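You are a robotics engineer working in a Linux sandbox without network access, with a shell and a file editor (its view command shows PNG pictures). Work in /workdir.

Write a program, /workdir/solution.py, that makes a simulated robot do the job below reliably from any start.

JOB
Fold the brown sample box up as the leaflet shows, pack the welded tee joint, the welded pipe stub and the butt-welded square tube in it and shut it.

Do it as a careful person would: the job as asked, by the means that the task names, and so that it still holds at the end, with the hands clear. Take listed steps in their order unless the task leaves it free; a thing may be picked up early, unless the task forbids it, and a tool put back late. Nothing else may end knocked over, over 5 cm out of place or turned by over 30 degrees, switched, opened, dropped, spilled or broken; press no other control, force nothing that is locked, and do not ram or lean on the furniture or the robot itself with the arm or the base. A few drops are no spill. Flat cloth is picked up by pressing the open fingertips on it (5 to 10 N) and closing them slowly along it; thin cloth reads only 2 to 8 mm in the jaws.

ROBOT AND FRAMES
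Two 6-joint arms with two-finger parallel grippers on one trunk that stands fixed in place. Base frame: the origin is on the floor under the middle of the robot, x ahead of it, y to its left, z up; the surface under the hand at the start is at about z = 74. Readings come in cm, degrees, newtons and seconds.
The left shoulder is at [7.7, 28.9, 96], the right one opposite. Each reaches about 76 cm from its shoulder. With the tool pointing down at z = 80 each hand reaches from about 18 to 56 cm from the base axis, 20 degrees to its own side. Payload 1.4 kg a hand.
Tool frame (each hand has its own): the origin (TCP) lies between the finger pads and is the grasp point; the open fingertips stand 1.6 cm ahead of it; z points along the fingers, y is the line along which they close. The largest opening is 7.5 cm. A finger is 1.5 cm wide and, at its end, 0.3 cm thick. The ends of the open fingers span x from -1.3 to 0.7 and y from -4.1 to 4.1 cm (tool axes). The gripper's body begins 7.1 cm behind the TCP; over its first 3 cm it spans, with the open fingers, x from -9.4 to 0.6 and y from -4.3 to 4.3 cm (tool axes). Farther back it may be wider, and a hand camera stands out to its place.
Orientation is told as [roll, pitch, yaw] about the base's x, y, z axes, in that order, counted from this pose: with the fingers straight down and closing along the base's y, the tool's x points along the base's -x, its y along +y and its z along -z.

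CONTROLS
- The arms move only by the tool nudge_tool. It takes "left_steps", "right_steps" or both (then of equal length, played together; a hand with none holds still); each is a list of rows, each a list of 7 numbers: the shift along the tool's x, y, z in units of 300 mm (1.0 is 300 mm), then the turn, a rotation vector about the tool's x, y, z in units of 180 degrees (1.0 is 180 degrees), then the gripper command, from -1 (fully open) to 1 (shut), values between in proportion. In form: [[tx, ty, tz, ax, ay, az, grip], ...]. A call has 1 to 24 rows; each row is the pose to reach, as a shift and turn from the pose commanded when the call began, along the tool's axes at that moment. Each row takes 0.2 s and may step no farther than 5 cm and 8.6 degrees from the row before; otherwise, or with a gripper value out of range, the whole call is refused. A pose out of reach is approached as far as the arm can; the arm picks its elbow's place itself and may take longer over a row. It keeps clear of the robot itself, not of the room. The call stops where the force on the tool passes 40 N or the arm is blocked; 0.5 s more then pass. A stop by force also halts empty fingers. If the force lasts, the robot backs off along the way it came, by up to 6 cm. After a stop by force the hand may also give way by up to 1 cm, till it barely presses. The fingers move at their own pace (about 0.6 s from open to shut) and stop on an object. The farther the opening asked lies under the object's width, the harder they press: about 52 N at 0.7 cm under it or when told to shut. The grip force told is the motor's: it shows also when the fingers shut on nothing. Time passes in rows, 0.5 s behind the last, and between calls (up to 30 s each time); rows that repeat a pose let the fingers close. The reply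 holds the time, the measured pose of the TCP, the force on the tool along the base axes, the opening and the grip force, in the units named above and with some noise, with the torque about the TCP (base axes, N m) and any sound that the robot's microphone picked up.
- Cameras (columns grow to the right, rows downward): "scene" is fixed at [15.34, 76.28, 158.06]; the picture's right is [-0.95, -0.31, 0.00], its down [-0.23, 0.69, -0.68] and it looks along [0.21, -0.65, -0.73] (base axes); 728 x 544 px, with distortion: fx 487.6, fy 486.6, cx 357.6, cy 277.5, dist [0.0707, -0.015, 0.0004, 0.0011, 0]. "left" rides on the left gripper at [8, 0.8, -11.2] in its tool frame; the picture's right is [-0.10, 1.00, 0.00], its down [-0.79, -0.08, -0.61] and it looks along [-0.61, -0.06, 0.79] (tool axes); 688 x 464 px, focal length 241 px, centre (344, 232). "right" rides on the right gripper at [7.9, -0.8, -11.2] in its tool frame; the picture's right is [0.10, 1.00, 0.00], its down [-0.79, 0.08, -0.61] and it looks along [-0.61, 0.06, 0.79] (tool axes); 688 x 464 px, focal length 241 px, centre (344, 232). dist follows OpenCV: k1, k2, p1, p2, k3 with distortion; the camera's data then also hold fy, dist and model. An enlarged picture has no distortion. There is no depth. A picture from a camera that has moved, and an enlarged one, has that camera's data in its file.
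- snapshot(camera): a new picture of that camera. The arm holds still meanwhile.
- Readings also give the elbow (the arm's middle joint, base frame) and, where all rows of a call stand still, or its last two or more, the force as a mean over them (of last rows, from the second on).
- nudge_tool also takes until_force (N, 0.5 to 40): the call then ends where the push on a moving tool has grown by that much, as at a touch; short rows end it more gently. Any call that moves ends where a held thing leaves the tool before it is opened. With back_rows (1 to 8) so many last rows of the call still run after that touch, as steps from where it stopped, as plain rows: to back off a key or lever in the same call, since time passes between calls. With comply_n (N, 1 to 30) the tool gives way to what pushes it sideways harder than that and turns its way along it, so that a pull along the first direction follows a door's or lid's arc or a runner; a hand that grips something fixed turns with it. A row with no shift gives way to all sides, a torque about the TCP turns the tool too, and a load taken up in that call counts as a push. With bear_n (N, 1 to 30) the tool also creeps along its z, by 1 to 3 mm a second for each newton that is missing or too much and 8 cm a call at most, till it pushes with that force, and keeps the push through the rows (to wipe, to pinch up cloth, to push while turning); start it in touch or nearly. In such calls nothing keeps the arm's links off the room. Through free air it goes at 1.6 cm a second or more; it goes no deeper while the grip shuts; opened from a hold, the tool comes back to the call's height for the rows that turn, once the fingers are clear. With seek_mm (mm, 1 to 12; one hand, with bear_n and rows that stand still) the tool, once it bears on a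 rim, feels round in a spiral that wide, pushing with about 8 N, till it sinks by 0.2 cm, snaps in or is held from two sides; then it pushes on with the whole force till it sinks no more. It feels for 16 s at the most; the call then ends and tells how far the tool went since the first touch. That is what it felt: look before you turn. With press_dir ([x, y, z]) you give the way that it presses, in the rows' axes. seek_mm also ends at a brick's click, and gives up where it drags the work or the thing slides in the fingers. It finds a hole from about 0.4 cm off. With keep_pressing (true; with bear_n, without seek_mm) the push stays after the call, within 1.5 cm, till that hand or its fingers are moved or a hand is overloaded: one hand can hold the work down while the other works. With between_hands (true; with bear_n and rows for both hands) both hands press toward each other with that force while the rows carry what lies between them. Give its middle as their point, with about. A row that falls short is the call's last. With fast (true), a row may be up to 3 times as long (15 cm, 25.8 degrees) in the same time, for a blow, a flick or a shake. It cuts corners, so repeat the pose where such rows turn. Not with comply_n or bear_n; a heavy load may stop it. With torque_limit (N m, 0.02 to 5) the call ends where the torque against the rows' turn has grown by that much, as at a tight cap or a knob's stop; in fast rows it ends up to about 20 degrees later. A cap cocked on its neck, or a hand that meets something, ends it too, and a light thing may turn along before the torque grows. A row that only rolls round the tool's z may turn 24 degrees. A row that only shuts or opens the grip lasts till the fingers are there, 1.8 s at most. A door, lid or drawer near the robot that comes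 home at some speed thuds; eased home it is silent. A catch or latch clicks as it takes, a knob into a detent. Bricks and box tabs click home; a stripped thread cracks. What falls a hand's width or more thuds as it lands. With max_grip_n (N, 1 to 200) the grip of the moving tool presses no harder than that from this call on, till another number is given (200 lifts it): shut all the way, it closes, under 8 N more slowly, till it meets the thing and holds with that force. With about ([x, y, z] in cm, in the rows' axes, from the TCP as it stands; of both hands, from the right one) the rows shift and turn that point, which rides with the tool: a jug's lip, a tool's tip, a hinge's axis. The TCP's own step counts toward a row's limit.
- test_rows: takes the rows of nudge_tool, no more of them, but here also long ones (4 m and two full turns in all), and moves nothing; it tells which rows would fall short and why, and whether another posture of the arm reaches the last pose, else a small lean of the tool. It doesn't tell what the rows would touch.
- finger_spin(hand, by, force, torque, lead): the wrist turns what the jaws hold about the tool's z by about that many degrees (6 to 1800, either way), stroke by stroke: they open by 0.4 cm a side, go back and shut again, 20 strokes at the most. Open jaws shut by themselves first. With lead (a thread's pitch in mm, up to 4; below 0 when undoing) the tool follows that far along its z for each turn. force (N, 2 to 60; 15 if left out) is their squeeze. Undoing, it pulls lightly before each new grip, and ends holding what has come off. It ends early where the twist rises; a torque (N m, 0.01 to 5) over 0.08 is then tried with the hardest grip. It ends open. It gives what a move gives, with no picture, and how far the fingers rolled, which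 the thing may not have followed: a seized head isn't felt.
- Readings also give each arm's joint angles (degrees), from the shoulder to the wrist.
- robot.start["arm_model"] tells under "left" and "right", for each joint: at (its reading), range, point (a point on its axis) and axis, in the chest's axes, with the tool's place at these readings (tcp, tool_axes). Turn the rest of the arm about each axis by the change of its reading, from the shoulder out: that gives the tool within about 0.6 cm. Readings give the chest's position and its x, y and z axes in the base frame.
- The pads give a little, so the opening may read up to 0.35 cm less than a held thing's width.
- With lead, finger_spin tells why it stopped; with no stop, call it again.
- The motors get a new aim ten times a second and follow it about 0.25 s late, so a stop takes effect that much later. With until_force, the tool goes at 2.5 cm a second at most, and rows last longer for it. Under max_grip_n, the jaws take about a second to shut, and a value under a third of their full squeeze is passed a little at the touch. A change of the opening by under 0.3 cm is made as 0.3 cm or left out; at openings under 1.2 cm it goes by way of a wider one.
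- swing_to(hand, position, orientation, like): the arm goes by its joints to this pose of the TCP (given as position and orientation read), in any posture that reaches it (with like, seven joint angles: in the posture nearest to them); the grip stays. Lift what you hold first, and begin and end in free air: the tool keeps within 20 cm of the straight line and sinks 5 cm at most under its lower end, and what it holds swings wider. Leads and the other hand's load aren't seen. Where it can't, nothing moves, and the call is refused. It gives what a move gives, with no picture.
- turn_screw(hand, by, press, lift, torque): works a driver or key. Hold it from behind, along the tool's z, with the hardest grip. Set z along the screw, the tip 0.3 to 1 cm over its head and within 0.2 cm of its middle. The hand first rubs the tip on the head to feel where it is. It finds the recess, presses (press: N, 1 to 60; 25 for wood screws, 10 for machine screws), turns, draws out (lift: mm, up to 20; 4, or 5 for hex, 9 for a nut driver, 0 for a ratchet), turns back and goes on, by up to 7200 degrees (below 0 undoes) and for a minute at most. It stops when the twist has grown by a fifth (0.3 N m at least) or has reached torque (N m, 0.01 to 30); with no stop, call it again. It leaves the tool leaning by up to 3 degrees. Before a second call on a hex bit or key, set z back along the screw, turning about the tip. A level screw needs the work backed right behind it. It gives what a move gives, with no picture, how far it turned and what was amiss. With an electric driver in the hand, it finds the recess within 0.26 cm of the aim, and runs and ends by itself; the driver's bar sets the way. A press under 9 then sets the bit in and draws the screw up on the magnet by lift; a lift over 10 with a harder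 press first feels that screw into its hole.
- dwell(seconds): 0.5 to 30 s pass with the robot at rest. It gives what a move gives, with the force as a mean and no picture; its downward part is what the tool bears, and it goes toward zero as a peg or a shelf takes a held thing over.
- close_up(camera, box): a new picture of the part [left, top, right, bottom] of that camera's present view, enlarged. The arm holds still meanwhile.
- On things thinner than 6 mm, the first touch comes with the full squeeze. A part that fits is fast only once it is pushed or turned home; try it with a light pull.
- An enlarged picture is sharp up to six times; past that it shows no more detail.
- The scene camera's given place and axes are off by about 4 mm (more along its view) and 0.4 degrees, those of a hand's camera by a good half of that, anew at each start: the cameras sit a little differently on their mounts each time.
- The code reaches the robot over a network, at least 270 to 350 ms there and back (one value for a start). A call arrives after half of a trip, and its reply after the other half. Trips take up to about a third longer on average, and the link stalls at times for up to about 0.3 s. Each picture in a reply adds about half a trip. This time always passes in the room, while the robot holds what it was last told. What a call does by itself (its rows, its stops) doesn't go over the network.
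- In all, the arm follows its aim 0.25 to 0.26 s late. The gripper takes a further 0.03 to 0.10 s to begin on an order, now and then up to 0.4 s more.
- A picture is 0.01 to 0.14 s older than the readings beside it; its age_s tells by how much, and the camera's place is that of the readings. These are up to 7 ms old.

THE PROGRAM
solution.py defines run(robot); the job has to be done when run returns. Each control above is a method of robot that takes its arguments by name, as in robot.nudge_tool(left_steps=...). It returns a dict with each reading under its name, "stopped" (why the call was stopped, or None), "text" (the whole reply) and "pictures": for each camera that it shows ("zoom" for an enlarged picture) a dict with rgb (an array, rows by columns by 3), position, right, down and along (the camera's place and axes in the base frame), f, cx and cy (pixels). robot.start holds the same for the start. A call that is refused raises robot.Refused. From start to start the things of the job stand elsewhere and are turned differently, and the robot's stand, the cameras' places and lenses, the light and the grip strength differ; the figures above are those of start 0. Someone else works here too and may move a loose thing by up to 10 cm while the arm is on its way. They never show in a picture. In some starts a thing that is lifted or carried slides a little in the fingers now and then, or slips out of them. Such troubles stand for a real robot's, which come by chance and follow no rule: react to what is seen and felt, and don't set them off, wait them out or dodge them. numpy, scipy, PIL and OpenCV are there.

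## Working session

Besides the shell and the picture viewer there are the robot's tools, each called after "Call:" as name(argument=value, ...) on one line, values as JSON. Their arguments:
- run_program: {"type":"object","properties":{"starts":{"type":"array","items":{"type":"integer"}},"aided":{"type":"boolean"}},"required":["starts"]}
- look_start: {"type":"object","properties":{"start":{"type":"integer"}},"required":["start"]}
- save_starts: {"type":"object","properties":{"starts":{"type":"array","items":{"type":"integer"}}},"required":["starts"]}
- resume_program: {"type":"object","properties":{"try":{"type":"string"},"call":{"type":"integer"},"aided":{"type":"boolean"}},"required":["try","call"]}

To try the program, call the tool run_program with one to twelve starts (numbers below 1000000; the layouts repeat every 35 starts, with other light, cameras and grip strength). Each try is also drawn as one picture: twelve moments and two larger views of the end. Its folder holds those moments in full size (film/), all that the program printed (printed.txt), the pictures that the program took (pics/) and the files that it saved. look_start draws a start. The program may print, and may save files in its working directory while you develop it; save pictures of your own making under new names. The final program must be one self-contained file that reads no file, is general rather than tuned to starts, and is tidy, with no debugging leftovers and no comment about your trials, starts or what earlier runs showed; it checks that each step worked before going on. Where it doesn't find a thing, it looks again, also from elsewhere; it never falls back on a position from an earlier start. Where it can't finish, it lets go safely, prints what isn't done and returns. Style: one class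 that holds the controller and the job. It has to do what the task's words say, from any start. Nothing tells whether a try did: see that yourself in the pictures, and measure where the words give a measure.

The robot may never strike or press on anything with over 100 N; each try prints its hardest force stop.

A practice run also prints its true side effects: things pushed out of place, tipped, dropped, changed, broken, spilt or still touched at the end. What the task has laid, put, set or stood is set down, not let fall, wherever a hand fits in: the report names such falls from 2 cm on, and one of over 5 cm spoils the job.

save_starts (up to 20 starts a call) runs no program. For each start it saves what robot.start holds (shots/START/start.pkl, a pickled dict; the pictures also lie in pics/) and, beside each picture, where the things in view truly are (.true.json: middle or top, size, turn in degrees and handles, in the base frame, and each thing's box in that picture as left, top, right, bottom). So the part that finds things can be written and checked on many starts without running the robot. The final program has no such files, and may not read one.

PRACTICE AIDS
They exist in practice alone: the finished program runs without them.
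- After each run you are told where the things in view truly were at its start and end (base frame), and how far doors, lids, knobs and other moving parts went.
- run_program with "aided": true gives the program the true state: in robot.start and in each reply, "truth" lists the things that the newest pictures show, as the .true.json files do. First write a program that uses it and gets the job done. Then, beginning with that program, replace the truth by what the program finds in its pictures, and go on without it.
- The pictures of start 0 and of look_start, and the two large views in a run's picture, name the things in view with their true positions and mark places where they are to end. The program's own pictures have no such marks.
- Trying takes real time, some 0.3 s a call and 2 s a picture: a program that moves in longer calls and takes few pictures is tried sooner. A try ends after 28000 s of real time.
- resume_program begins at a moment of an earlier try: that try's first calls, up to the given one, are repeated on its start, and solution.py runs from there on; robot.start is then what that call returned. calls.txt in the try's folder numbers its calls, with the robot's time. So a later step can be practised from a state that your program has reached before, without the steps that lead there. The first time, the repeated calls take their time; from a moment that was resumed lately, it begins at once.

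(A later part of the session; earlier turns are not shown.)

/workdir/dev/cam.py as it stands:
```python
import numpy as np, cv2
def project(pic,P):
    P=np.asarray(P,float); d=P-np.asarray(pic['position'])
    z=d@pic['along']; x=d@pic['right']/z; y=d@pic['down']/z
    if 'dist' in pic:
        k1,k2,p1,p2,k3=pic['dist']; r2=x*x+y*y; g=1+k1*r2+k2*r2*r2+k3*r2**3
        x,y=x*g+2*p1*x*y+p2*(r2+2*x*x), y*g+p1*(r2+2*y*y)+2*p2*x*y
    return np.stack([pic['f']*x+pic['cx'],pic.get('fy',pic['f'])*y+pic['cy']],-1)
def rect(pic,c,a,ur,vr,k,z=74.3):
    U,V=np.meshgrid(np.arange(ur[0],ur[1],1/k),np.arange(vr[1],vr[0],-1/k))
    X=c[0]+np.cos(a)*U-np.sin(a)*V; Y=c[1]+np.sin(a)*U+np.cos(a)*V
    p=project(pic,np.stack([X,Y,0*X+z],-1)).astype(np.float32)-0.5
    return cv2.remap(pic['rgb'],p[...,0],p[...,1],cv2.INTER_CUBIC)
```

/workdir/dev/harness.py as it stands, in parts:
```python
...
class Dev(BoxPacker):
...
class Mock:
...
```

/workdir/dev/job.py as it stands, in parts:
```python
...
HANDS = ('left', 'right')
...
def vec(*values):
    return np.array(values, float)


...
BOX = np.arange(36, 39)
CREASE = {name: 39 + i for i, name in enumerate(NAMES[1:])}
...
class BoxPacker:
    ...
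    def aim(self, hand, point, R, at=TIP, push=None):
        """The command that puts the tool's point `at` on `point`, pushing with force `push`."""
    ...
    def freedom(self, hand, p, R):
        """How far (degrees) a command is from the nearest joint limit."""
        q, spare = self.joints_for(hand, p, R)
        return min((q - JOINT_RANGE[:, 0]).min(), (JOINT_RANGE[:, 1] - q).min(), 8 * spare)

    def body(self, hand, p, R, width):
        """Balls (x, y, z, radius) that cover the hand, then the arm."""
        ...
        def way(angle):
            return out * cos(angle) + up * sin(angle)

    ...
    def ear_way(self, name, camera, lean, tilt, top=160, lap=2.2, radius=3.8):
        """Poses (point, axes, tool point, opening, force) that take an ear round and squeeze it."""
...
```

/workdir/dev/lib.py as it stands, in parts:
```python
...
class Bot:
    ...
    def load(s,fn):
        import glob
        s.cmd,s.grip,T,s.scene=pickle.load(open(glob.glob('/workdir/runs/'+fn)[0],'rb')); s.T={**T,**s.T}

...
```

```bash
cd /workdir; cat src/c_see.py src/d_find.py
```

```text
    # ------------------------------------------------------------------ model of the box

    @staticmethod
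    def border(name):
        """Corners, sides and outward normals of a panel's outline."""
        corners = np.array(PANELS[name][3], float)
        sides = np.roll(corners, -1, 0) - corners
        normals = sides[:, ::-1] * [1, -1] / np.linalg.norm(sides, axis=1)[:, None]
        return corners, sides, normals * np.sign(((corners - corners.mean(0)) * normals).sum())

    def within(self, panel, uv):
        corners, _, normals = self.borders[panel]
        return (uv @ normals.T < (corners * normals).sum(1)).all(-1)

    @staticmethod
    def hangs_on(name, ancestor):
        while name not in (None, ancestor):
            name = PANELS[name][0]
        return name is not None

    def edge_samples(self):
        """Rows (panel, u, v, outward u, outward v) along all cut edges."""
        samples = []
        for i, name in enumerate(NAMES):
            joined = [j for j, other in enumerate(NAMES)
                      if PANELS[other][0] == name or PANELS[name][0] == other]
            for corner, side, normal in zip(*self.borders[i]):
                n = max(1, int(np.linalg.norm(side) / .6))
                for uv in corner + side * ((np.arange(n) + .5) / n)[:, None]:
                    if any(self.within(j, uv + .15 * normal) for j in joined):
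                        continue
                    if name == 'inner wall' and normal[1] < -.9 and 3.9 < abs(uv[0]) < 7.3:
                        uv = uv + .25 * normal
                    samples.append((i, *uv, *normal))
        samples += [(0, s * u, -8 - .2 * t, 0, t)
                    for s in (-1, 1) for t in (-1, 1) for u in np.linspace(4.2, 7, 5)]
        return np.array(samples)

    def frames(self, state=None):
        """For each panel, the rotation and shift from the flat blank to the base frame."""
        state = self.state if state is None else state
        x, y, yaw = state[BOX]
        turns, shifts = [rot(Z, yaw)], [vec(x, y, TABLE + CARD / 2)]
        for name in NAMES[1:]:
            parent, crease, (du, dv), _ = PANELS[name]
            R, t = turns[NAMES.index(parent)], shifts[NAMES.index(parent)]
            fold, crease = rot((dv, -du, 0), state[CREASE[name]]), vec(*crease, 0)
            turns.append(R @ fold)
            shifts.append(R @ (crease - fold @ crease) + t)
        return np.array(turns), np.array(shifts)

    def on(self, name, u, v, w=0.):
        """Base-frame place of the blank's point (u, v), w over the panel's middle plane."""
        turns, shifts = self.frames()
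        return turns[NAMES.index(name)] @ vec(u, v, w) + shifts[NAMES.index(name)]

    def angle(self, name):
        return self.state[CREASE[name]]

    def expect(self, index, spread, value=None):
        """Forget what was known of some states, after the hands have moved them."""
        index = np.atleast_1d(index)
        self.covariance[index, :] = self.covariance[:, index] = 0
        self.covariance[index, index] = np.square(spread)
        if value is not None:
            self.state[index] = value

    def crossings(self, frames, eye, points):
        """For each panel, how far along eye -> point (1 at the point) the ray meets it."""
        found = np.full((len(NAMES), len(points)), np.inf)
        for i, (R, t) in enumerate(zip(*frames)):
            start, along = (eye - t) @ R, (points - eye) @ R
            s = -start[2] / np.where(abs(along[:, 2]) < 1e-9, 1e-9, along[:, 2])
            met = (s > 0) & self.within(i, start[:2] + along[:, :2] * s[:, None])
            found[i, met] = s[met]
        return found

    # ------------------------------------------------------------------ cameras

    @staticmethod
    def camera_axes(picture):
        return np.stack([picture['right'], picture['down'], picture['along']], 1)

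    def camera(self, view, state=None):
        """The view with its camera's true place; 'twists' tells how each state moves that."""
        state = self.state if state is None else state
        name, twists = view['name'], np.zeros((STATES, 6))
        if name == 'scene':
            eye = view['position'] + state[SCENE[:3]]
            axes = rot(state[SCENE[3:]]) @ self.camera_axes(view)
            twists[SCENE] = self.free_twists(np.eye(3), eye)
        else:
            offset, mount = self.mount[name]
            R = Rotation.from_matrix(self.camera_axes(view) @ mount.T).as_matrix()
            p, R, joints, places = self.truly(name, view['position'] - R @ offset, R, state)
            errors = state[ARM[name]]
            eye, axes = p + R @ (offset + errors[9:12]), R @ rot(errors[12:]) @ mount
            twists[ARM[name]] = np.vstack([self.twist(joints, places), np.eye(3, 6),
                                           self.free_twists(R.T, eye)])
            view = {**view, 'tool': (p, R)}
        return {**view, 'eye': eye, 'axes': axes, 'twists': twists}

    @staticmethod
    def twist(axis, through):
        """Velocity at the origin and spin of a turn by one degree."""
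        return np.radians(np.concatenate([np.cross(through, axis), axis], -1))

    def free_twists(self, axes, centre):
        return np.vstack([np.c_[axes, np.zeros((3, 3))], self.twist(axes, centre)])

    @staticmethod
    def project(cam, points):
        local = (points - cam['eye']) @ cam['axes']
        x, y = local[..., 0] / local[..., 2], local[..., 1] / local[..., 2]
        if 'dist' in cam:
            k1, k2, p1, p2, k3 = cam['dist']
            r2 = x * x + y * y
            gain = 1 + r2 * (k1 + r2 * (k2 + r2 * k3))
            x, y = (x * gain + 2 * p1 * x * y + p2 * (r2 + 2 * x * x),
                    y * gain + 2 * p2 * x * y + p1 * (r2 + 2 * y * y))
        return np.stack([cam['f'] * x + cam['cx'], cam.get('fy', cam['f']) * y + cam['cy']], -1)

    @staticmethod
    def rays(cam, pixels):
        xy = (pixels - vec(cam['cx'], cam['cy'])) / vec(cam['f'], cam.get('fy', cam['f']))
        if 'dist' in cam:
            xy = cv2.undistortPoints(xy.reshape(-1, 1, 2), np.eye(3),
                                     vec(*cam['dist'])).reshape(xy.shape)
        return xy @ cam['axes'][:, :2].T + cam['axes'][:, 2]

    def ground(self, cam, pixels, z=TABLE):
        rays = self.rays(cam, pixels)
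        return cam['eye'] + rays * (z - cam['eye'][2]) / np.minimum(rays[..., 2:], -1e-3)

    @staticmethod
    def sample(image, pixels):
        return map_coordinates(image, [pixels[..., 1] - .5, pixels[..., 0] - .5],
                               order=1, mode='nearest')

    def view(self, name, picture):
        """A picture with 'light' (log of red) and 'tone' (0 on card, -1 on the blue bench)."""
        view = {**picture, 'name': name, 'position': np.array(picture['position'])}
        rgb = cv2.GaussianBlur(picture['rgb'].astype(np.float32), (0, 0), .7) + 4
        warmth = cv2.GaussianBlur(np.log(rgb[..., 0] / rgb[..., 2]), (0, 0), .8)
        pixels = np.stack(np.meshgrid(np.arange(2., rgb.shape[1], 4),
                                      np.arange(2., rgb.shape[0], 4)), -1)
        spots = self.ground(self.camera(view), pixels)
        bench = ((abs(spots[..., 0] - 45) < 30) & (abs(spots[..., 1] - 15) < 55)
                 & (rgb[2::4, 2::4].mean(2) > 55))
        counts = np.histogram(warmth[2::4, 2::4][bench], 200, (-.7, 1.3))[0]
        counts = gaussian_filter1d(counts.astype(float), 3) + 1
        pairs = counts[94:164] * gaussian_filter1d(counts, 4)[30:100]
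        card = .245 + np.argmax(pairs) / 100
        return {**view, 'light': np.log(rgb[..., 0]), 'tone': (warmth - card) / .64}

    def snapshot(self, name):
        return self.view(name, self.call('snapshot', camera=name)['pictures'][name])

    # ------------------------------------------------------------------ fitting the model

    def placed(self, frames, edges, eye):
        """Edge samples on the face turned to the eye: points, outward and face normals."""
        turns, shifts = (part[edges[:, 0].astype(int)] for part in frames)
        points = np.einsum('nij,nj->ni', turns[:, :, :2], edges[:, 1:3]) + shifts
        faces = turns[:, :, 2] * np.sign(((eye - points) * turns[:, :, 2]).sum(1))[:, None]
        return points + faces * CARD / 2, np.einsum('nij,nj->ni', turns[:, :, :2], edges[:, 3:]), faces

    def visible_edges(self, cam, frames, edges):
        """The samples in sight: rows, pixels, image normals, edge widths, and if card is behind."""
        points, outward, faces = self.placed(frames, edges, cam['eye'])
        depth = (points - cam['eye']) @ cam['axes'][:, 2]
        edges, points, outward, faces, depth = (
            a[depth > 4] for a in (edges, points, outward, faces, depth))
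        pixels = self.project(cam, points)
        along = self.project(cam, points + .1 * np.cross(faces, outward)) - pixels
        normals = along[:, ::-1] * [1, -1] / np.linalg.norm(along, axis=1)[:, None]
        out = 10 * ((self.project(cam, points + .1 * outward) - pixels) * normals).sum(1)
        normals *= np.sign(out)[:, None]
        nearer = self.crossings(frames, cam['eye'], points - .1 * outward)
        nearer[edges[:, 0].astype(int), np.arange(len(edges))] = np.inf
        keep = ((pixels > 4).all(1) & (pixels < vec(*cam['light'].shape[::-1]) - 4).all(1)
                & (abs(out) > 1.2) & ~(nearer < 1 - .25 / depth).any(0))
        edges, pixels, normals = edges[keep], pixels[keep], normals[keep]
        thick = np.maximum(3, CARD * cam['f'] / depth[keep]) + 1
        if not len(edges):
            return edges, pixels, normals, thick, np.zeros(0, bool)
        beyond = cam['eye'] + self.rays(cam, pixels + normals * (thick[:, None] + 1))
        return edges, pixels, normals, thick, np.isfinite(self.crossings(frames, cam['eye'], beyond)).any(0)

    def evidence(self, cam, pixels, normals, thick, on_card, offsets, sure):
        """How much the picture looks like a cut edge at these offsets along the normals."""
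        def line(image, shift):
            reach = offsets + np.reshape(shift, (-1, 1))
            return self.sample(cam[image], pixels[:, None] + normals[:, None] * reach[..., None])

        drop = line('light', -.75) - line('light', .75)
        card, beyond = line('tone', -3) > -.3, line('tone', thick)
        bright = line('light', thick) - line('light', -3) > -.55
        free = card & ((beyond < -.75) | (sure & bright & (beyond < -.3)))
        outline = free * (np.maximum(drop, 0) + .3 * (line('tone', -1) - line('tone', 1)))
        overlap = (card & (beyond > -.3) & sure) * np.maximum(drop, -.6 * drop)
        return np.where(on_card[:, None], overlap, outline)

    def slopes(self, cam, frames, edges, points, normals):
        """How the samples move along their image normals with each state and with the camera."""
        local = (points - cam['eye']) @ cam['axes']
        pull = np.c_[normals, -(normals * local[:, :2]).sum(1) / local[:, 2]]
        pull = cam['f'] / local[:, 2:] * pull @ cam['axes'].T
        wrench = np.c_[pull, np.cross(points, pull)]
        turns, shifts = frames
        slopes = -wrench @ cam['twists'].T
        slopes[:, BOX] = wrench @ self.free_twists(np.eye(3), shifts[0])[[0, 1, 5]].T
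        hinges = np.array([self.twist(R @ vec(dv, -du, 0), R @ vec(*crease, 0) + t)
                           for R, t, (_, crease, (du, dv), _) in zip(turns, shifts, PANELS.values())])
        slopes[:, BOX[-1] + 1:] = wrench @ hinges[1:].T * self.carried_by[edges[:, 0].astype(int)]
        return np.c_[slopes, -wrench @ self.free_twists(np.eye(3), cam['eye']).T]

    def fit(self, view, state, covariance):
        """Pull the model's edges onto the picture's. Returns state, covariance, matches, share."""
        shake = np.square([.05, .05, .05, .15, .15, .15]) * (.1 if view['name'] == 'scene' else 1)
        prior = np.diag(np.r_[np.zeros(STATES), shake])
        prior[:STATES, :STATES] = covariance
        stiffness, known = np.linalg.inv(prior), prior
        mean = guess = np.r_[state, np.zeros(6)]

        def model():
            cam = self.camera(view, guess)
            cam.update(eye=cam['eye'] + guess[-6:-3], axes=rot(guess[-3:]) @ cam['axes'])
            return cam, self.frames(guess)

        for doubt in (1, .5, .25, .1, .03, .01, 0, 0):
            cam, frames = model()
            edges, pixels, normals, thick, on_card = self.visible_edges(cam, frames, self.edges)
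            if len(edges) < 10:
                return state, covariance, 0, 0.
            J = self.slopes(cam, frames, edges, self.placed(frames, edges, cam['eye'])[0], normals)
            reach = np.minimum(2 + 2.5 * np.sqrt((J @ (known + doubt ** 2 * prior) * J).sum(1)), 45)
            offsets = reach[:, None] * np.linspace(-1, 1, int(np.clip(3 * reach.max(), 11, 91)))
            score = self.evidence(cam, pixels, normals, thick, on_card, offsets, reach[:, None] < 8)
            near = np.minimum(score, .3 + .2 * score) * (1 - .5 * (offsets / reach[:, None]) ** 2)
            found = offsets[np.arange(len(edges)), np.argmax(near, 1)]
            offsets = found[:, None] + np.linspace(-1, 1, 9)
            score = self.evidence(cam, pixels, normals, thick, on_card, offsets, reach[:, None] < 8)
            peak = np.maximum(score - .8 * score.max(1)[:, None], 1e-9)
            targets = pixels + normals * ((offsets * peak).sum(1) / peak.sum(1))[:, None]
            trust = (score.max(1) > .05) * np.clip(score.max(1) / .2, 0, 1) * np.where(on_card, .5, 1)
            for narrowing in (2, 4, 6):
                points = self.placed(frames, edges, cam['eye'])[0]
                miss = ((self.project(cam, points) - targets) * normals).sum(1)
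                J = self.slopes(cam, frames, edges, points, normals)
                scale = np.maximum(.8, reach / narrowing)
                weight = trust / (1 + (miss / scale) ** 2) ** 2 / (2 * scale) ** 2
                known = np.linalg.inv(stiffness + J.T @ (J * weight[:, None]))
                guess = guess - known @ (J.T @ (weight * miss) + stiffness @ (guess - mean))
                cam, frames = model()
        matches = int(((trust > 0) & (abs(miss) < 1.3)).sum())
        return guess[:STATES], known[:STATES, :STATES], matches, self.agreement(cam, frames)

    def outline(self, cam, frames, shrink=1):
        """Mask of the pixels that the model's card covers."""
        mask = np.zeros(cam['light'][::shrink, ::shrink].shape, np.uint8)
        for (corners, _, _), R, t in zip(self.borders, *frames):
            ring = corners @ R[:, :2].T + t
            ring = (ring[:, None] + (np.roll(ring, -1, 0) - ring)[:, None]
                    * np.arange(0, 1, .1)[:, None]).reshape(-1, 3)
            ring = ring[(ring - cam['eye']) @ cam['axes'][:, 2] > 2]
            if len(ring) > 2:
                pixels = (self.project(cam, ring) - .5) / shrink
                cv2.fillPoly(mask, [np.round(16 * pixels).astype(np.int32)], 1, shift=4)
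        return mask

    def agreement(self, cam, frames):
        """The share of the bands just inside and outside the outline that look as they should."""
        mask = self.outline(cam, frames)
        inner = cv2.erode(mask, np.ones((5, 5))) - cv2.erode(mask, np.ones((13, 13)))
        outer = cv2.dilate(mask, np.ones((17, 17))) - cv2.dilate(mask, np.ones((9, 9)))
        card, bench = (cam['tone'] > -.2) & (cam['light'] > 4.3), cam['tone'] < -.8
        right = card[inner > 0].sum() + bench[outer > 0].sum()
        return right / (1 + right + bench[inner > 0].sum() + card[outer > 0].sum())

    # ------------------------------------------------------------------ looking

    def find_fingertips(self, view):
        """Correct the hand camera's mount by where the fingertips show in its picture."""
        hand = view['name']
        depth = np.linspace(.15, 2, 8)
        ridge = np.c_[.45 + 0 * depth, .3 + .23 * depth, 1.6 - depth]
        end = np.c_[np.linspace(.3, -.8, 8), np.zeros(8), np.full(8, 1.6)]
        cap = np.c_[np.full(4, .5), np.linspace(.05, .25, 4), np.full(4, 1.55)]
        shifts = np.stack(np.meshgrid(*[np.arange(-13, 13.1, .5)] * 2), -1).reshape(-1, 2)
        for side in (-1, 1):
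            cam = self.camera(view)
            p, R = cam['tool']
            lines = [p + (line + Y * self.width(hand) / 2) * [1, side, 1] @ R.T
                     for line in (ridge, end, cap)]
            lines = [self.project(cam, line) for line in lines]
            middle = np.vstack(lines[:2]).mean(0)
            normals = [unit((line[-1] - line[0])[::-1] * [1, -1]) for line in lines]
            normals = np.vstack([[n * np.sign(n @ (line.mean(0) - middle))] * len(line)
                                 for n, line in zip(normals, lines)])
            pixels = np.vstack(lines) + shifts[:, None]
            contrast = (self.sample(cam['light'], pixels + normals)
                        - self.sample(cam['light'], pixels - normals))
            best = np.argmax(np.minimum(contrast, .3 + .3 * contrast).sum(1))
            if np.percentile(contrast[best], 20) < .12:
                continue
            tips = np.tile(p + R @ vec(.5, side * self.width(hand) / 2, 1.6), (2, 1))
            slopes = self.slopes(cam, self.frames(), np.zeros((2, 5)), tips, np.eye(2))
            J = np.zeros((2, STATES))
            J[:, ARM[hand][9:]] = slopes[:, ARM[hand][9:]]
            gain = self.covariance @ J.T @ np.linalg.inv(J @ self.covariance @ J.T + .5 * np.eye(2))
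            self.state = self.state + gain @ shifts[best]
            self.covariance = self.covariance - gain @ J @ self.covariance

    def top_view(self, cam, image, z=TABLE):
        """The image laid on the bench, one pixel to a cm, with PLAN_CORNER at index (0, 0)."""
        x, y = np.meshgrid(*map(np.arange, PLAN_SIZE), indexing='ij')
        points = np.stack([x, y, 0 * x], -1) + vec(*PLAN_CORNER, z)
        local = (points - cam['eye']) @ cam['axes']
        pixels = self.project(cam, points)
        seen = ((local[..., 2] > .5 * np.linalg.norm(local, axis=-1)) & (pixels > 0).all(-1)
                & (pixels < image.shape[::-1]).all(-1))
        return seen * self.sample(image, np.nan_to_num(pixels))

    def search_blank(self, views):
        """Try the card's shape at every place and heading on the bench."""
        votes = 0
        for cam in map(self.camera, views):
            card = (abs(cam['tone']) < .15) & (cam['light'] > 4.4)
            votes = votes + self.top_view(cam, card - 2. * (cam['tone'] < -.8))
        votes = cv2.copyMakeBorder(np.float32(np.clip(votes, -2, 1.5)), *[40] * 4, cv2.BORDER_CONSTANT)
        uv = np.stack(np.meshgrid(*[np.arange(-40., 41)] * 2, indexing='ij'), -1)
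        best = (-np.inf,)
        for yaw in range(-180, 180, 3):
            shape = np.any([self.within(i, uv @ rot(Z, yaw)[:2, :2]) for i in range(len(NAMES))], 0)
            shape = np.float32(shape)
            shape = 1.5 * shape - .5 * cv2.dilate(shape, np.ones((7, 7)))
            _, score, _, (j, i) = cv2.minMaxLoc(cv2.matchTemplate(votes, shape, cv2.TM_CCORR))
            best = max(best, (score, i + PLAN_CORNER[0], j + PLAN_CORNER[1], yaw))
        self.expect(BOX, [1.5, 1.5, 4], best[1:])

    def absorb(self, view):
        """Fit the model to a picture, and keep the result if the picture bears it out."""
        state, covariance, matches, agreement = self.fit(view, self.state, self.covariance)
        good = matches >= 40 and agreement > .97
        if good:
            self.state, self.covariance = state, covariance
        return good

    def find_blank(self, views):
        self.search_blank(views)
        return sum(self.absorb(view) for view in views) >= 2
```

```bash
cd /workdir; cat src/e_fold.py dev/harness.py dev/dry.py dev/ov.py dev/build.py; ls runs | tail -5; ls runs/032_start27 runs/032_start27/pics | head -60
```

```text
    # ------------------------------------------------------------------ folding one flap

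    def flap(self, name, u, v, length, camera):
        """A flap seen from the place (u, v) on its crease; the camera looks from side `camera`."""
        parent, _, (du, dv), _ = PANELS[name]
        turns, shifts = self.frames()
        R, t = turns[NAMES.index(parent)], shifts[NAMES.index(parent)]
        out, up = R @ vec(du, dv, 0), R[:, 2]
        back = camera * np.cross(out, up)

        def way(angle):
            return out * cos(angle) + up * sin(angle)

        def axes(angle, lean=0):
            return tool_axes(-way(angle) * cos(lean) - back * sin(lean), back)

        def pad(width):
            """End of the outer pad (width > 0) or the inner one (width < 0)."""
            return TIP + Y * np.sign(axes(90)[:, 1] @ out) * width / 2 - .3 * X

        return SimpleNamespace(name=name, hinge=R @ vec(u, v, 0) + t, length=length, out=out,
                               up=up, back=back, way=way, axes=axes, pad=pad)

    def touch_down(self, hand, point, R, at, push, load_at=None):
        """Come down gently on a surface and bear on it."""
        self.move({hand: [self.aim(hand, point - .4 * Z, R, at)]}, step=.5, hold=1)
        load_at = at if load_at is None else load_at
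        landed = self.point(hand, load_at)
        self.move({hand: [self.aim(hand, landed, R, load_at, -push * Z)]}, step=1, hold=1)

    def break_crease(self, hand, flap, roll=34, push=22, grip=12.5):
        """Start a flat flap: one finger bears down behind the crease, the other lifts the edge."""
        R = flap.axes(86.5)
        start = flap.hinge + flap.out * (flap.length + .55) - CARD / 2 * Z
        goal = self.aim(hand, start + 1.3 * Z, R, flap.pad(OPEN))
        self.move({hand: [(*goal, OPEN)]}, hold=1)
        self.settle(hand, goal)
        self.touch_down(hand, start, R, flap.pad(OPEN), push, flap.pad(-OPEN * .7))
        self.set_jaws(hand, flap.length + .5, hold=7, max_grip_n=6.5)
        width = self.width(hand)
        self.note('closed', hand, self.point(hand, flap.pad(width)) - flap.hinge)
        pivot = self.point(hand, flap.pad(-width))
        way = [(*self.aim(hand, pivot, flap.axes(90 + a), flap.pad(-width + a / 130),
                          -Z * push * np.interp(a, [14, 40], [1, .7])),
                flap.length - .3)
               for a in np.r_[-3, np.linspace(-3, roll, 11)]]
        self.move({hand: way}, turn=4, hold=1, max_grip_n=grip)
        self.note('rolled', hand)
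        pivot = self.point(hand, flap.pad(-self.width(hand)))
        self.move({hand: [(*self.aim(hand, pivot, flap.axes(90 + roll / 2), flap.pad(-OPEN), -2 * Z), OPEN),
                          self.aim(hand, pivot + 3 * Z, flap.axes(90), flap.pad(-OPEN))]}, max_grip_n=200)

    def grab(self, hand, flap, tilt, lean=0, push=8):
        """Take a half-raised flap between the pads, standing it up along the fingers."""
        angle, R = self.angle(flap.name), flap.axes(90 - tilt, lean)
        along, across = flap.way(90 - tilt), flap.way(-tilt)

        def edge(a):
            return flap.hinge + flap.length * flap.way(a) + CARD / 2 * flap.way(a - 90)

        lap = min(2.6, (edge(angle)[2] - TABLE - .3 * sin(tilt)) / cos(tilt))
        start = edge(angle) - lap * along
        contact = min(CARD + lap * np.tan(np.radians(max(0, 90 - tilt - angle))), flap.length + .2)
        width = min(OPEN, contact + 1.6)
        outside = .7 * (flap.out if lap < 2.6 else across)
        goal = self.aim(hand, start + outside + 3.5 * along, R, flap.pad(width))
        self.move({hand: [(*goal, width)]}, hold=1)
        self.move({hand: [self.aim(hand, start + outside - .1 * Z, R, flap.pad(width))]}, step=.7, hold=1)
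        self.note('landed', hand, self.point(hand, flap.pad(width)) - start)
        way = []
        for w in np.r_[steps(width, contact, .5), steps(contact, .6, .35), 0]:
            a = max(angle, 90 - tilt - atan2(max(w - CARD, 0), lap))
            force = -Z * push * np.interp(90 - tilt - a, [35, 65], [.2, 1])
            pad = edge(a) - lap * along - across * w
            way.append((*self.aim(hand, pad, R, flap.pad(-w), force), w))
        self.move({hand: way}, hold=3, max_grip_n=200)
        self.note('grabbed', hand, lap)
        return lap

    def swing(self, hand, flap, lap, angles, lean=0):
        """Turn a flap that is held `lap` deep about its crease."""
        self.move({hand: [self.aim(hand, flap.hinge + (flap.length - lap) * flap.way(a),
                                   flap.axes(a, lean), flap.pad(0), -1.5 * Z) for a in angles]},
                  turn=5, hold=1)
        self.note('swung', hand)

    def let_go(self, hand, width=3., back=5.):
        self.set_jaws(hand, width, hold=2)
        p, R = self.tool(hand)
        self.move({hand: [self.aim(hand, p - back * R[:, 2], R, 0 * TIP)]})

    # ------------------------------------------------------------------ holding the work down

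    def hold_down(self, hand, spot, R, push=10):
        """Bear on the card with shut fingers, and stay there."""
        at = TIP + X * (.3 if R[2, 0] < 0 else -.9)
        self.travel(hand, self.aim(hand, spot + 2 * Z, R, at), 0)
        self.touch_down(hand, spot, R, at, push)

    def lift_off(self, hand, up=6):
        p, R = self.tool(hand)
        self.move({hand: [self.aim(hand, p, R, 0 * TIP), self.aim(hand, p + up * Z, R, 0 * TIP)]}, step=2)

    # ------------------------------------------------------------------ ears

    def ear_way(self, name, camera, lean, tilt, top=160, lap=2.2, radius=3.8):
        """Poses (point, axes, tool point, opening, force) that take an ear round and squeeze it."""
        parent, (u, v), _, _ = PANELS[name]
        su, sv = np.sign(u), np.sign(v)
        side = self.flap(parent, su * 10.15, v, 5.15, camera)
        R = side.axes(90 + tilt, lean)
        flush = side.back @ self.frames()[0][0][:, 1] * sv < 0
        end = side.back * (-1 if flush else 1)
        corner = X * (.4 if flush else -.9 - .84 * lap) - Z * lap
        rest, way = self.angle(parent), []
        for a in np.r_[-22, steps(-22, top, 10)]:
            stand = np.interp(a, [0, 60, 130, top], [rest, rest + 6, rest, max(rest, 84 + tilt)])
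            inward = side.way(stand + 90)
            normal = inward * cos(a) - end * sin(a)
            point = (side.hinge + side.length * side.way(stand)
                     + radius * (end * cos(a) + inward * sin(a)) - CARD / 2 * normal)
            width = min(OPEN, .5 + radius * sin(a) + np.interp(a, [90, 125, top], [4, 1.5, 0]))
            width = OPEN if a < 90 else width
            thickness = .8 * np.clip((100 - a) / 20, 0, 1)
            at = side.pad(-width - 2 * thickness) + .3 * X + corner
            way.append((point, R, at, width, normal * np.interp(a, [0, 25, 130, top], [0, 2, 2, 0])))
        return way

    def fold_ear(self, hand, way):
        poses = [(*self.aim(hand, point, R, at, push), width) for point, R, at, width, push in way]
        point, R, at, width, _ = way[0]
        self.travel(hand, self.aim(hand, point + 4 * Z, R, at), width)
        self.move({hand: poses[:1]}, step=1.5)
        for part in np.array_split(np.arange(1, len(poses)), 3):
            self.move({hand: [poses[i] for i in part]}, hold=1)
            self.note('ear', hand)
        back = [(*self.aim(hand, point, R, at), width) for point, R, at, width, _ in way[-2:-10:-1]]
        self.move({hand: back + [(back[-1][0] + 5 * Z, back[-1][1])]})

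import sys,pickle,os,time,json; sys.path.insert(0,'/workdir/dev')
import runpy; runpy.run_path('/workdir/dev/build.py')
from job import *
import job
np.set_printoptions(precision=2,suppress=True,linewidth=200)
SHORT={n:''.join(w[0] for w in n.split()).upper() for n in NAMES}
DRY=bool(os.environ.get('DRY'))
class Dev(BoxPacker):
    def __init__(s,robot,resume=None):
        s.n=0; s.T={}; s.k=0; s.log=[]
        if resume:
            run,name=resume; s.__dict__.update(pickle.load(open(f'/workdir/runs/{run}/mark_{name}.pkl','rb'))); s.robot=robot; s.log=[]
            if DRY: robot.resume(s)
        else: super().__init__(robot)
        s.take(robot.start)
    def take(s,r):
        for t in r.get('truth') or []: s.T[t['name'].replace('brown sample box ','')]=t
    def mark(s,name):
        print('MARK',name,'call',s.n,'t',s.reply['t'])
        pickle.dump({k:v for k,v in s.__dict__.items() if k not in('robot','log')},open(f'mark_{name}.pkl','wb'))
    def call(s,name,**k):
        s.n+=1; r=super().call(name,**k); s.take(r)
        if r.get('stopped'): print('STOPPED',s.n,r['stopped'][:70])
        for l in r.get('text','').split('\n'):
            if l and not l.startswith(('t:','left_','right_','chest','left joints','right joints','taken','stop')) and 'its own' not in l: print('NOTE',s.n,l[:200])
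        return r
    def move(s,ways,step=3.,turn=7.,hold=0,**k):
        P={h:s.rows(h,w,step,turn) for h,w in ways.items()}; n=max(map(len,P.values()))
        cur={h:(P[h]+P[h][-1:]*n)[:n] if h in P else [(*s.command[h],s.jaws[h])]*n for h in HANDS}
        B={h:[s.body(h,*x) for x in cur[h][::2]+cur[h][-1:]] for h in HANDS}
        g=min(s.gap(a,b) for a,b in zip(*B.values())); m=min(s.freedom(h,p,R) for h in P for p,R,_ in P[h])
        pl=min((np.linalg.norm(np.maximum(0,np.maximum(vec(-15,-43,86)-b[:-9,:3],b[:-9,:3]-vec(15,43,92))),axis=1)-b[:-9,3]).min() for h in P for b in B[h])
        if g<.5 or m<1 or pl<1: print(f'WARN call {s.n+1} gap {g:.1f} joint {m:.0f} plat {pl:.1f}')
        return super().move(ways,step,turn,hold,**k)
    def truth(s):
        b=s.T.get('brown sample box')
        if not b: return ''
        return ' '.join(f"{SHORT[n]}={s.T[n]['now']:.0f}" for n in NAMES[1:] if n in s.T and abs(s.T[n]['now'])>=1.5)+f" |{b['centre'][0]},{b['centre'][1]},{b['yaw']:.0f}"+(f" tilt {b['tilt']} z{b['centre'][2]}" if b['tilt'] else '')
    def est(s): return ' '.join(f"{SHORT[n]}={s.angle(n):.0f}" for n in NAMES[1:] if abs(s.angle(n))>=1.5)+' |%.1f,%.1f,%.1f'%tuple(s.state[BOX])
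    def note(s,tag,hand=None,*more):
        if DRY: return
        o=f"w{s.width(hand):.2f} g{s.reply[hand+'_gripper_force']:.0f} F{np.round(s.reply[hand+'_force']).astype(int)}" if hand else ''
        print(f'[{s.n}] {tag}',o,*[np.round(m,2) if not isinstance(m,str) else m for m in more],'T:',s.truth())
    def overlay(s,view,tag=''):
        cam=s.camera(view); im=view['rgb'].copy(); e,px,_,_,on=s.visible_edges(cam,s.frames(),s.edges)
        for p,o in zip(px,on): cv2.circle(im,(int(p[0]),int(p[1])),1,(255,0,0) if o else (0,255,0),-1)
        cv2.putText(im,f'{s.n} {tag}',(4,18),0,.6,(255,255,0),2); cv2.imwrite(f'ov_{s.n:03d}.png',im[...,::-1])
    def snapshot(s,name):
        v=super().snapshot(name)
        if not DRY: pickle.dump(({k:x for k,x in v.items() if k not in('light','tone')},s.state,s.covariance,s.mount,s.T,s.reply|{'pictures':0}),open(f'view_{s.n:03d}.pkl','wb'))
        return v
    def absorb(s,view):
        if DRY and s.n: return True
        st,cv,m,a=s.fit(view,s.state,s.covariance); ok=super().absorb(view)
        if not ok: print(f"[{s.n}] REJECT {view['name']} {m} {a:.3f}")
        keep=s.state; s.state=st; s.overlay(view,f'{m} {a:.3f}'); s.state=keep; return ok
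    def cheat(s,box=True,spread=2.):
        "take angles (and a rough box pose) from the truth"
        if DRY: return
        for n in NAMES[1:]:
            if n in s.T: s.expect(CREASE[n],spread if abs(s.T[n]['now'])>1 else .3,s.T[n]['now'])
        b=s.T['brown sample box']
        if box: s.expect(BOX,[.4,.4,1],np.r_[b['centre'][:2],b['yaw']]+s.gauge)
    def begin(s):
        V=[s.view(c,s.robot.start['pictures'][c]) for c in ('scene','left','right')]
        for v in V[1:]: s.find_fingertips(v)
        s.find_blank(V); b=s.T['brown sample box']; s.gauge=(s.state[BOX]-np.r_[b['centre'][:2],b['yaw']])*[1,1,0]
    def zoom(s,p,half):
        cam=s.camera({**s.scene0,'name':'scene'}); x,y=s.project(cam,p); w=half*cam['f']/np.linalg.norm(p-cam['eye'])
        return s.call('close_up',camera='scene',box=[int(max(0,x-w*1.34)),int(max(0,y-w)),int(min(728,x+w*1.34)),int(min(544,y+w))])
class Mock:
    class Refused(Exception): pass
    def __init__(s,n):
        s.start=pickle.load(open(f'/workdir/shots/{n%35}/start.pkl','rb')); T={}
        for c in ['scene','left','right']:
            for t in json.load(open(f'/workdir/shots/{n%35}/pics/000_{c}.true.json'))['things']: T[t['name']]=t
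        s.start['truth']=list(T.values()); s.r=dict(s.start); s.r['text']=''
        s.c={h:(np.array(s.start[h+'_position']),Rotation.from_euler('xyz',s.start[h+'_orientation'],degrees=True).as_matrix()@DOWN) for h in HANDS}
    def resume(s,b):
        s.c=dict(b.command); s.start=dict(s.start,truth=[]); s.r={**b.reply,'truth':[],'text':'','stopped':None,'pictures':s.r['pictures']}
    def nudge_tool(s,**k):
        for h in HANDS:
            if h+'_steps' in k:
                r=np.array(k[h+'_steps'][-1]); p,R=s.c[h]; s.c[h]=(p+R@r[:3]*30,R@rot(r[3:6]*180)); s.r[h+'_gripper_width']=max(.25,3.75*(1-r[6]))
                s.r[h+'_position']=list(s.c[h][0]); s.r[h+'_orientation']=list(Rotation.from_matrix(s.c[h][1]@DOWN).as_euler('xyz',degrees=True))
        return dict(s.r)
    def snapshot(s,camera): return dict(s.r)
    def close_up(s,camera,box): return {**s.r,'pictures':{'zoom':s.r['pictures'][camera]}}
    def dwell(s,seconds): return dict(s.r)
import os,sys,runpy; os.environ['DRY']='1'; sys.path.insert(0,'/workdir/dev')
import harness
os.makedirs('/tmp/dry',exist_ok=True); os.chdir('/tmp/dry')
runpy.run_path('/workdir/solution.py')['run'](harness.Mock(int(sys.argv[1])))
"""python3 dev/ov.py RUN [calls...]: montage of overlays (or plain pics for names like 035_zoom)"""
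import sys,glob,cv2,numpy as np
d=glob.glob(f'/workdir/runs/{int(sys.argv[1]):03d}_*')[0]
fs=[]
for a in sys.argv[2:]: fs+=glob.glob(f'{d}/ov_{int(a):03d}.png') if a.isdigit() else sorted(glob.glob(f'{d}/pics/*{a}*.png')+glob.glob(f'{d}/film/*{a}*.png'))
fs=fs or sorted(glob.glob(d+'/ov_*.png'))
n=len(fs); c=1 if n==1 else 2 if n<=4 else 3 if n<=9 else 4; w=688 if n<=4 else 520 if n<=9 else 420; h=w*464//688
ims=[cv2.resize(cv2.imread(f),(w,h),interpolation=cv2.INTER_AREA) for f in fs]
while len(ims)%c: ims.append(ims[0]*0)
cv2.imwrite('/workdir/pics/m.png',np.vstack([np.hstack(ims[i:i+c]) for i in range(0,len(ims),c)])); print([f.split('/')[-1] for f in fs])
"""concatenate src/*.py -> dev/job.py"""
import glob
open('/workdir/dev/job.py','w').write(''.join(open(f).read() for f in sorted(glob.glob('/workdir/src/*.py'))))
028_start27
029_start27
030_start27
031_start27
032_start27
runs/032_start27:
calls.txt
film
film.png
mark_l2.pkl
mark_r1.pkl
mark_r2.pkl
ov_021.png
ov_029.png
pics
printed.txt
solution.py
view_021.pkl
view_029.pkl

runs/032_start27/pics:
016_left.json
016_left.png
029_left.json
029_left.png
041_left.json
041_left.png
```

View /workdir/start0/pics/000_scene.png

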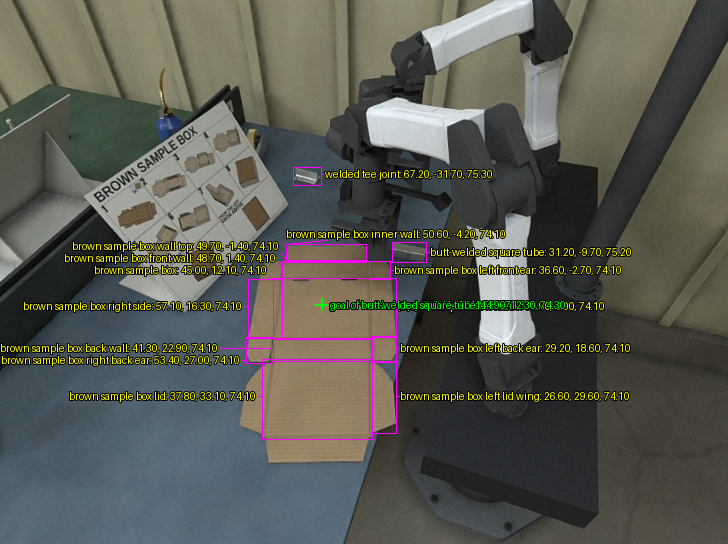

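```bash
cd /workdir; cat > /tmp/ear.py <<'E'
import os,sys; os.environ['DRY']='1'; sys.path.insert(0,'/workdir/dev')
from harness import *
b=Dev(Mock(27)); b.state[:]=0
for n in('left side','right side'): b.state[CREASE[n]]=70
def free(h,way):
    m=99
    for pt,R,at,w,push in way[::3]+way[-1:]:
        try: c=b.aim(h,pt,R,at,push)
        except Trouble: return -99
        B=b.body(h,*c,w); pl=(np.linalg.norm(np.maximum(0,np.maximum(vec(-15,-43,86)-B[:-9,:3],B[:-9,:3]-vec(15,43,92))),axis=1)-B[:-9,3]).min()
        m=min(m,b.freedom(h,*c),pl*4)
    return m
for e in('right back ear','right front ear','left front ear','left back ear'):
  for h in HANDS:
    if h=='right' and 'back' in e: continue
    print(e,h)
    for y in(4,10):
     for yaw in(0,12):
      o=[]
      for x in(36,39,42,45):
        b.state[BOX]=x,y,yaw
        r=max((min(free(h,b.ear_way(e,c,l,t)),12)-.1*abs(l)-.1*abs(t),c,l,t) for c in(-1,1) for l in(-15,0,15,30) for t in(-15,0,15,25))
        o.append('%4.0f c%+d l%3d t%3d'%r)
      print('  y',y,'yaw%3d'%yaw,' | '.join(o))
E
time python3 /tmp/ear.py
```

```text
right back ear left
  y 4 yaw  0   12 c-1 l  0 t  0 |   10 c-1 l  0 t 15 |   10 c-1 l  0 t 15 |   10 c-1 l  0 t 25
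  y 4 yaw 12   12 c-1 l  0 t  0 |   12 c-1 l  0 t  0 |   10 c-1 l 15 t  0 |   10 c-1 l  0 t 15
  y 10 yaw  0   12 c+1 l  0 t  0 |   12 c+1 l  0 t  0 |   10 c+1 l  0 t 15 |   10 c+1 l  0 t 15
  y 10 yaw 12   12 c-1 l  0 t  0 |   12 c-1 l  0 t  0 |   12 c-1 l  0 t  0 |   10 c-1 l  0 t 15
right front ear left
  y 4 yaw  0    8 c-1 l 30 t 15 |    6 c-1 l 30 t 25 |   -4 c-1 l 30 t 25 |  -99 c+1 l  0 t  0
  y 4 yaw 12    8 c-1 l 30 t 15 |    6 c-1 l 30 t 25 |   -2 c-1 l 30 t 25 |  -99 c+1 l  0 t  0
  y 10 yaw  0    9 c-1 l 15 t 15 |    8 c-1 l 15 t 25 |    6 c-1 l 30 t 25 |    0 c-1 l 30 t 25
  y 10 yaw 12    9 c-1 l 15 t 15 |    8 c-1 l 15 t 25 |    6 c-1 l 30 t 25 |    1 c-1 l 30 t 25
right front ear right
  y 4 yaw  0   10 c+1 l 15 t  0 |   10 c+1 l  0 t 15 |   10 c+1 l  0 t 25 |    8 c+1 l 15 t 25
  y 4 yaw 12   10 c+1 l  0 t 15 |   10 c+1 l  0 t 25 |    8 c+1 l 15 t 25 |   -5 c+1 l 30 t 25
  y 10 yaw  0   10 c+1 l  0 t 15 |   10 c+1 l  0 t 25 |    8 c+1 l 15 t 25 |    6 c+1 l 30 t 25
  y 10 yaw 12   10 c+1 l  0 t 25 |    8 c+1 l 15 t 25 |    2 c-1 l-15 t 25 |  -99 c+1 l  0 t  0
left front ear left
  y 4 yaw  0   -2 c+1 l  0 t 25 |    8 c+1 l 15 t 25 |   12 c+1 l  0 t  0 |   12 c+1 l  0 t  0
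  y 4 yaw 12    8 c+1 l 15 t 25 |   12 c+1 l  0 t  0 |   12 c+1 l  0 t  0 |   10 c+1 l 15 t  0
  y 10 yaw  0   -2 c+1 l  0 t 25 |   10 c+1 l  0 t 25 |   12 c+1 l  0 t  0 |   12 c+1 l  0 t  0
  y 10 yaw 12   10 c+1 l  0 t 25 |   12 c+1 l  0 t  0 |   12 c+1 l  0 t  0 |   12 c+1 l  0 t  0
left front ear right
  y 4 yaw  0   -2 c-1 l  0 t 25 |   10 c-1 l  0 t 25 |   12 c-1 l  0 t  0 |   12 c-1 l  0 t  0
  y 4 yaw 12    8 c-1 l 15 t 25 |   10 c-1 l  0 t 15 |   12 c-1 l  0 t  0 |   12 c-1 l  0 t  0
  y 10 yaw  0   -2 c-1 l  0 t 25 |    7 c-1 l 15 t 25 |   12 c-1 l  0 t  0 |   12 c-1 l  0 t  0
  y 10 yaw 12    8 c-1 l 15 t 25 |   10 c-1 l  0 t 15 |   12 c-1 l  0 t  0 |   12 c-1 l  0 t  0
left back ear left
  y 4 yaw  0   -2 c+1 l  0 t 25 |   10 c+1 l  0 t 25 |   12 c+1 l  0 t  0 |   12 c+1 l  0 t  0
  y 4 yaw 12   -7 c+1 l  0 t 25 |   -0 c+1 l  0 t 25 |   10 c+1 l  0 t 25 |   12 c+1 l  0 t  0
  y 10 yaw  0   -2 c+1 l  0 t 25 |   10 c+1 l  0 t 25 |   12 c+1 l  0 t  0 |   12 c+1 l  0 t  0
  y 10 yaw 12   -7 c+1 l  0 t 25 |   -0 c+1 l  0 t 25 |   10 c+1 l  0 t 25 |   12 c+1 l  0 t  0
real	0m15.854s
user	0m15.895s
sys	0m0.064s
```

```bash
cd /workdir; cat dev/top.py; python3 - <<'E'
import pickle,json,numpy as np
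P=pickle.load(open('dev/poses.pkl','rb'))
for n in range(35):
    T={}
    for c in ['scene','left','right']:
        for t in json.load(open(f'shots/{n}/pics/000_{c}.true.json'))['things']: T[t['name']]=t
    print(n,np.round(P[n][0]).astype(int),round(np.degrees(P[n][1])),[(k.split()[-1][:3],*[int(round(v)) for v in t['centre'][:2]]) for k,t in T.items() if 'weld' in k])
E
```

```text
import sys,pickle; sys.path.insert(0,'/workdir/dev')
from cam import *
ims=[]
for n in map(int,sys.argv[1:]):
    s=pickle.load(open(f'/workdir/shots/{n}/start.pkl','rb')); k=3
    im=rect(s['pictures']['scene'],(0,0),-np.pi/2,(-75,55),(5,95),k,74.).copy()
    for x in range(10,100,10): cv2.line(im,(0,(95-x)*k),(6 if x%50 else 400,(95-x)*k),(255,255,0),1)
    for y in range(-50,80,10): cv2.line(im,((75-y)*k,0),((75-y)*k,6 if y else 300),(255,255,0),1)
    cv2.putText(im,str(n),(8,20),0,.6,(255,0,0),2); ims.append(im)
while len(ims)%3: ims.append(ims[0]*0)
cv2.imwrite('/workdir/pics/top.png',np.vstack([np.hstack(ims[i:i+3]) for i in range(0,len(ims),3)])[...,::-1])
0 [45 12] 19 [('joi', 67, -32), ('stu', 41, -14), ('tub', 31, -10)]
1 [34  0] 8 [('joi', 49, -22), ('stu', 28, -28), ('tub', 53, -34)]
2 [37 23] -20 [('joi', 31, -9), ('stu', 50, -7), ('tub', 53, -17)]
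3 [45 25] 3 [('joi', 39, -4), ('stu', 28, -15), ('tub', 50, -12)]
4 [40  5] -14 [('joi', 53, -21), ('stu', 40, -27), ('tub', 56, -36)]
5 [48  9] 30 [('joi', 44, -29), ('stu', 36, -13), ('tub', 58, -19)]
6 [48 17] -1 [('joi', 51, -27), ('stu', 53, -17), ('tub', 60, -14)]
7 [41 25] -12 [('joi', 40, -5), ('stu', 47, -19), ('tub', 56, 0)]
8 [49 25] 0 [('joi', 40, -1), ('stu', 53, -6), ('tub', 66, -3)]
9 [36  9] -14 [('joi', 23, -17), ('stu', 40, -24), ('tub', 56, -16)]
10 [51 28] 23 [('joi', 34, 2), ('stu', 50, -3), ('tub', 58, -13)]
11 [30 25] -26 [('joi', 24, -9), ('stu', 37, -10), ('tub', 56, -5)]
12 [41 13] -10 [('joi', 42, -14), ('stu', 45, -24), ('tub', 61, -10)]
13 [52  4] 29 [('joi', 38, -26), ('stu', 51, -27), ('tub', 65, -27)]
14 [49 20] 2 [('joi', 31, -8), ('stu', 43, -21), ('tub', 51, -7)]
15 [40  7] -11 [('joi', 39, -28), ('stu', 63, -15), ('tub', 52, -19)]
16 [48  8] 27 [('joi', 40, -20), ('stu', 54, -32), ('tub', 66, -17)]
17 [39 23] 23 [('joi', 24, -1), ('stu', 44, -21), ('tub', 42, -6)]
18 [53 20] 18 [('joi', 42, -7), ('stu', 52, -9), ('tub', 68, -15)]
19 [42 10] -15 [('joi', 45, -24), ('stu', 32, -16), ('tub', 27, -26)]
20 [47 24] -5 [('joi', 40, -12), ('stu', 49, -4), ('tub', 39, 0)]
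21 [48 22] 28 [('joi', 47, -21), ('stu', 55, -4), ('tub', 61, -16)]
22 [49 20] 6 [('joi', 36, -21), ('stu', 42, -10), ('tub', 52, -12)]
23 [52 19] 21 [('joi', 37, -6), ('stu', 53, -10), ('tub', 59, -23)]
24 [39 26] 36 [('joi', 26, -5), ('stu', 44, -5), ('tub', 48, -15)]
25 [33 17] -2 [('joi', 58, -19), ('stu', 36, -9), ('tub', 48, -8)]
26 [35 23] -4 [('joi', 26, -4), ('stu', 45, -12), ('tub', 65, -12)]
27 [43 15] 8 [('joi', 27, -19), ('stu', 38, -20), ('tub', 49, -13)]
28 [46 21] -14 [('joi', 41, -17), ('stu', 55, -4), ('tub', 65, -8)]
29 [42  4] 25 [('joi', 33, -29), ('stu', 36, -20), ('tub', 29, -19)]
30 [48 17] -13 [('joi', 66, -7), ('stu', 42, -10), ('tub', 52, -19)]
31 [48 16] -16 [('joi', 54, -24), ('stu', 42, -13), ('tub', 56, -14)]
32 [47 19] -173 [('joi', 50, -26), ('stu', 31, -13), ('tub', 63, -25)]
33 [43 16] -27 [('joi', 48, -16), ('stu', 66, -9), ('tub', 62, -23)]
34 [38 11] 25 [('joi', 44, -28), ('stu', 29, -18), ('tub', 50, -19)]
```

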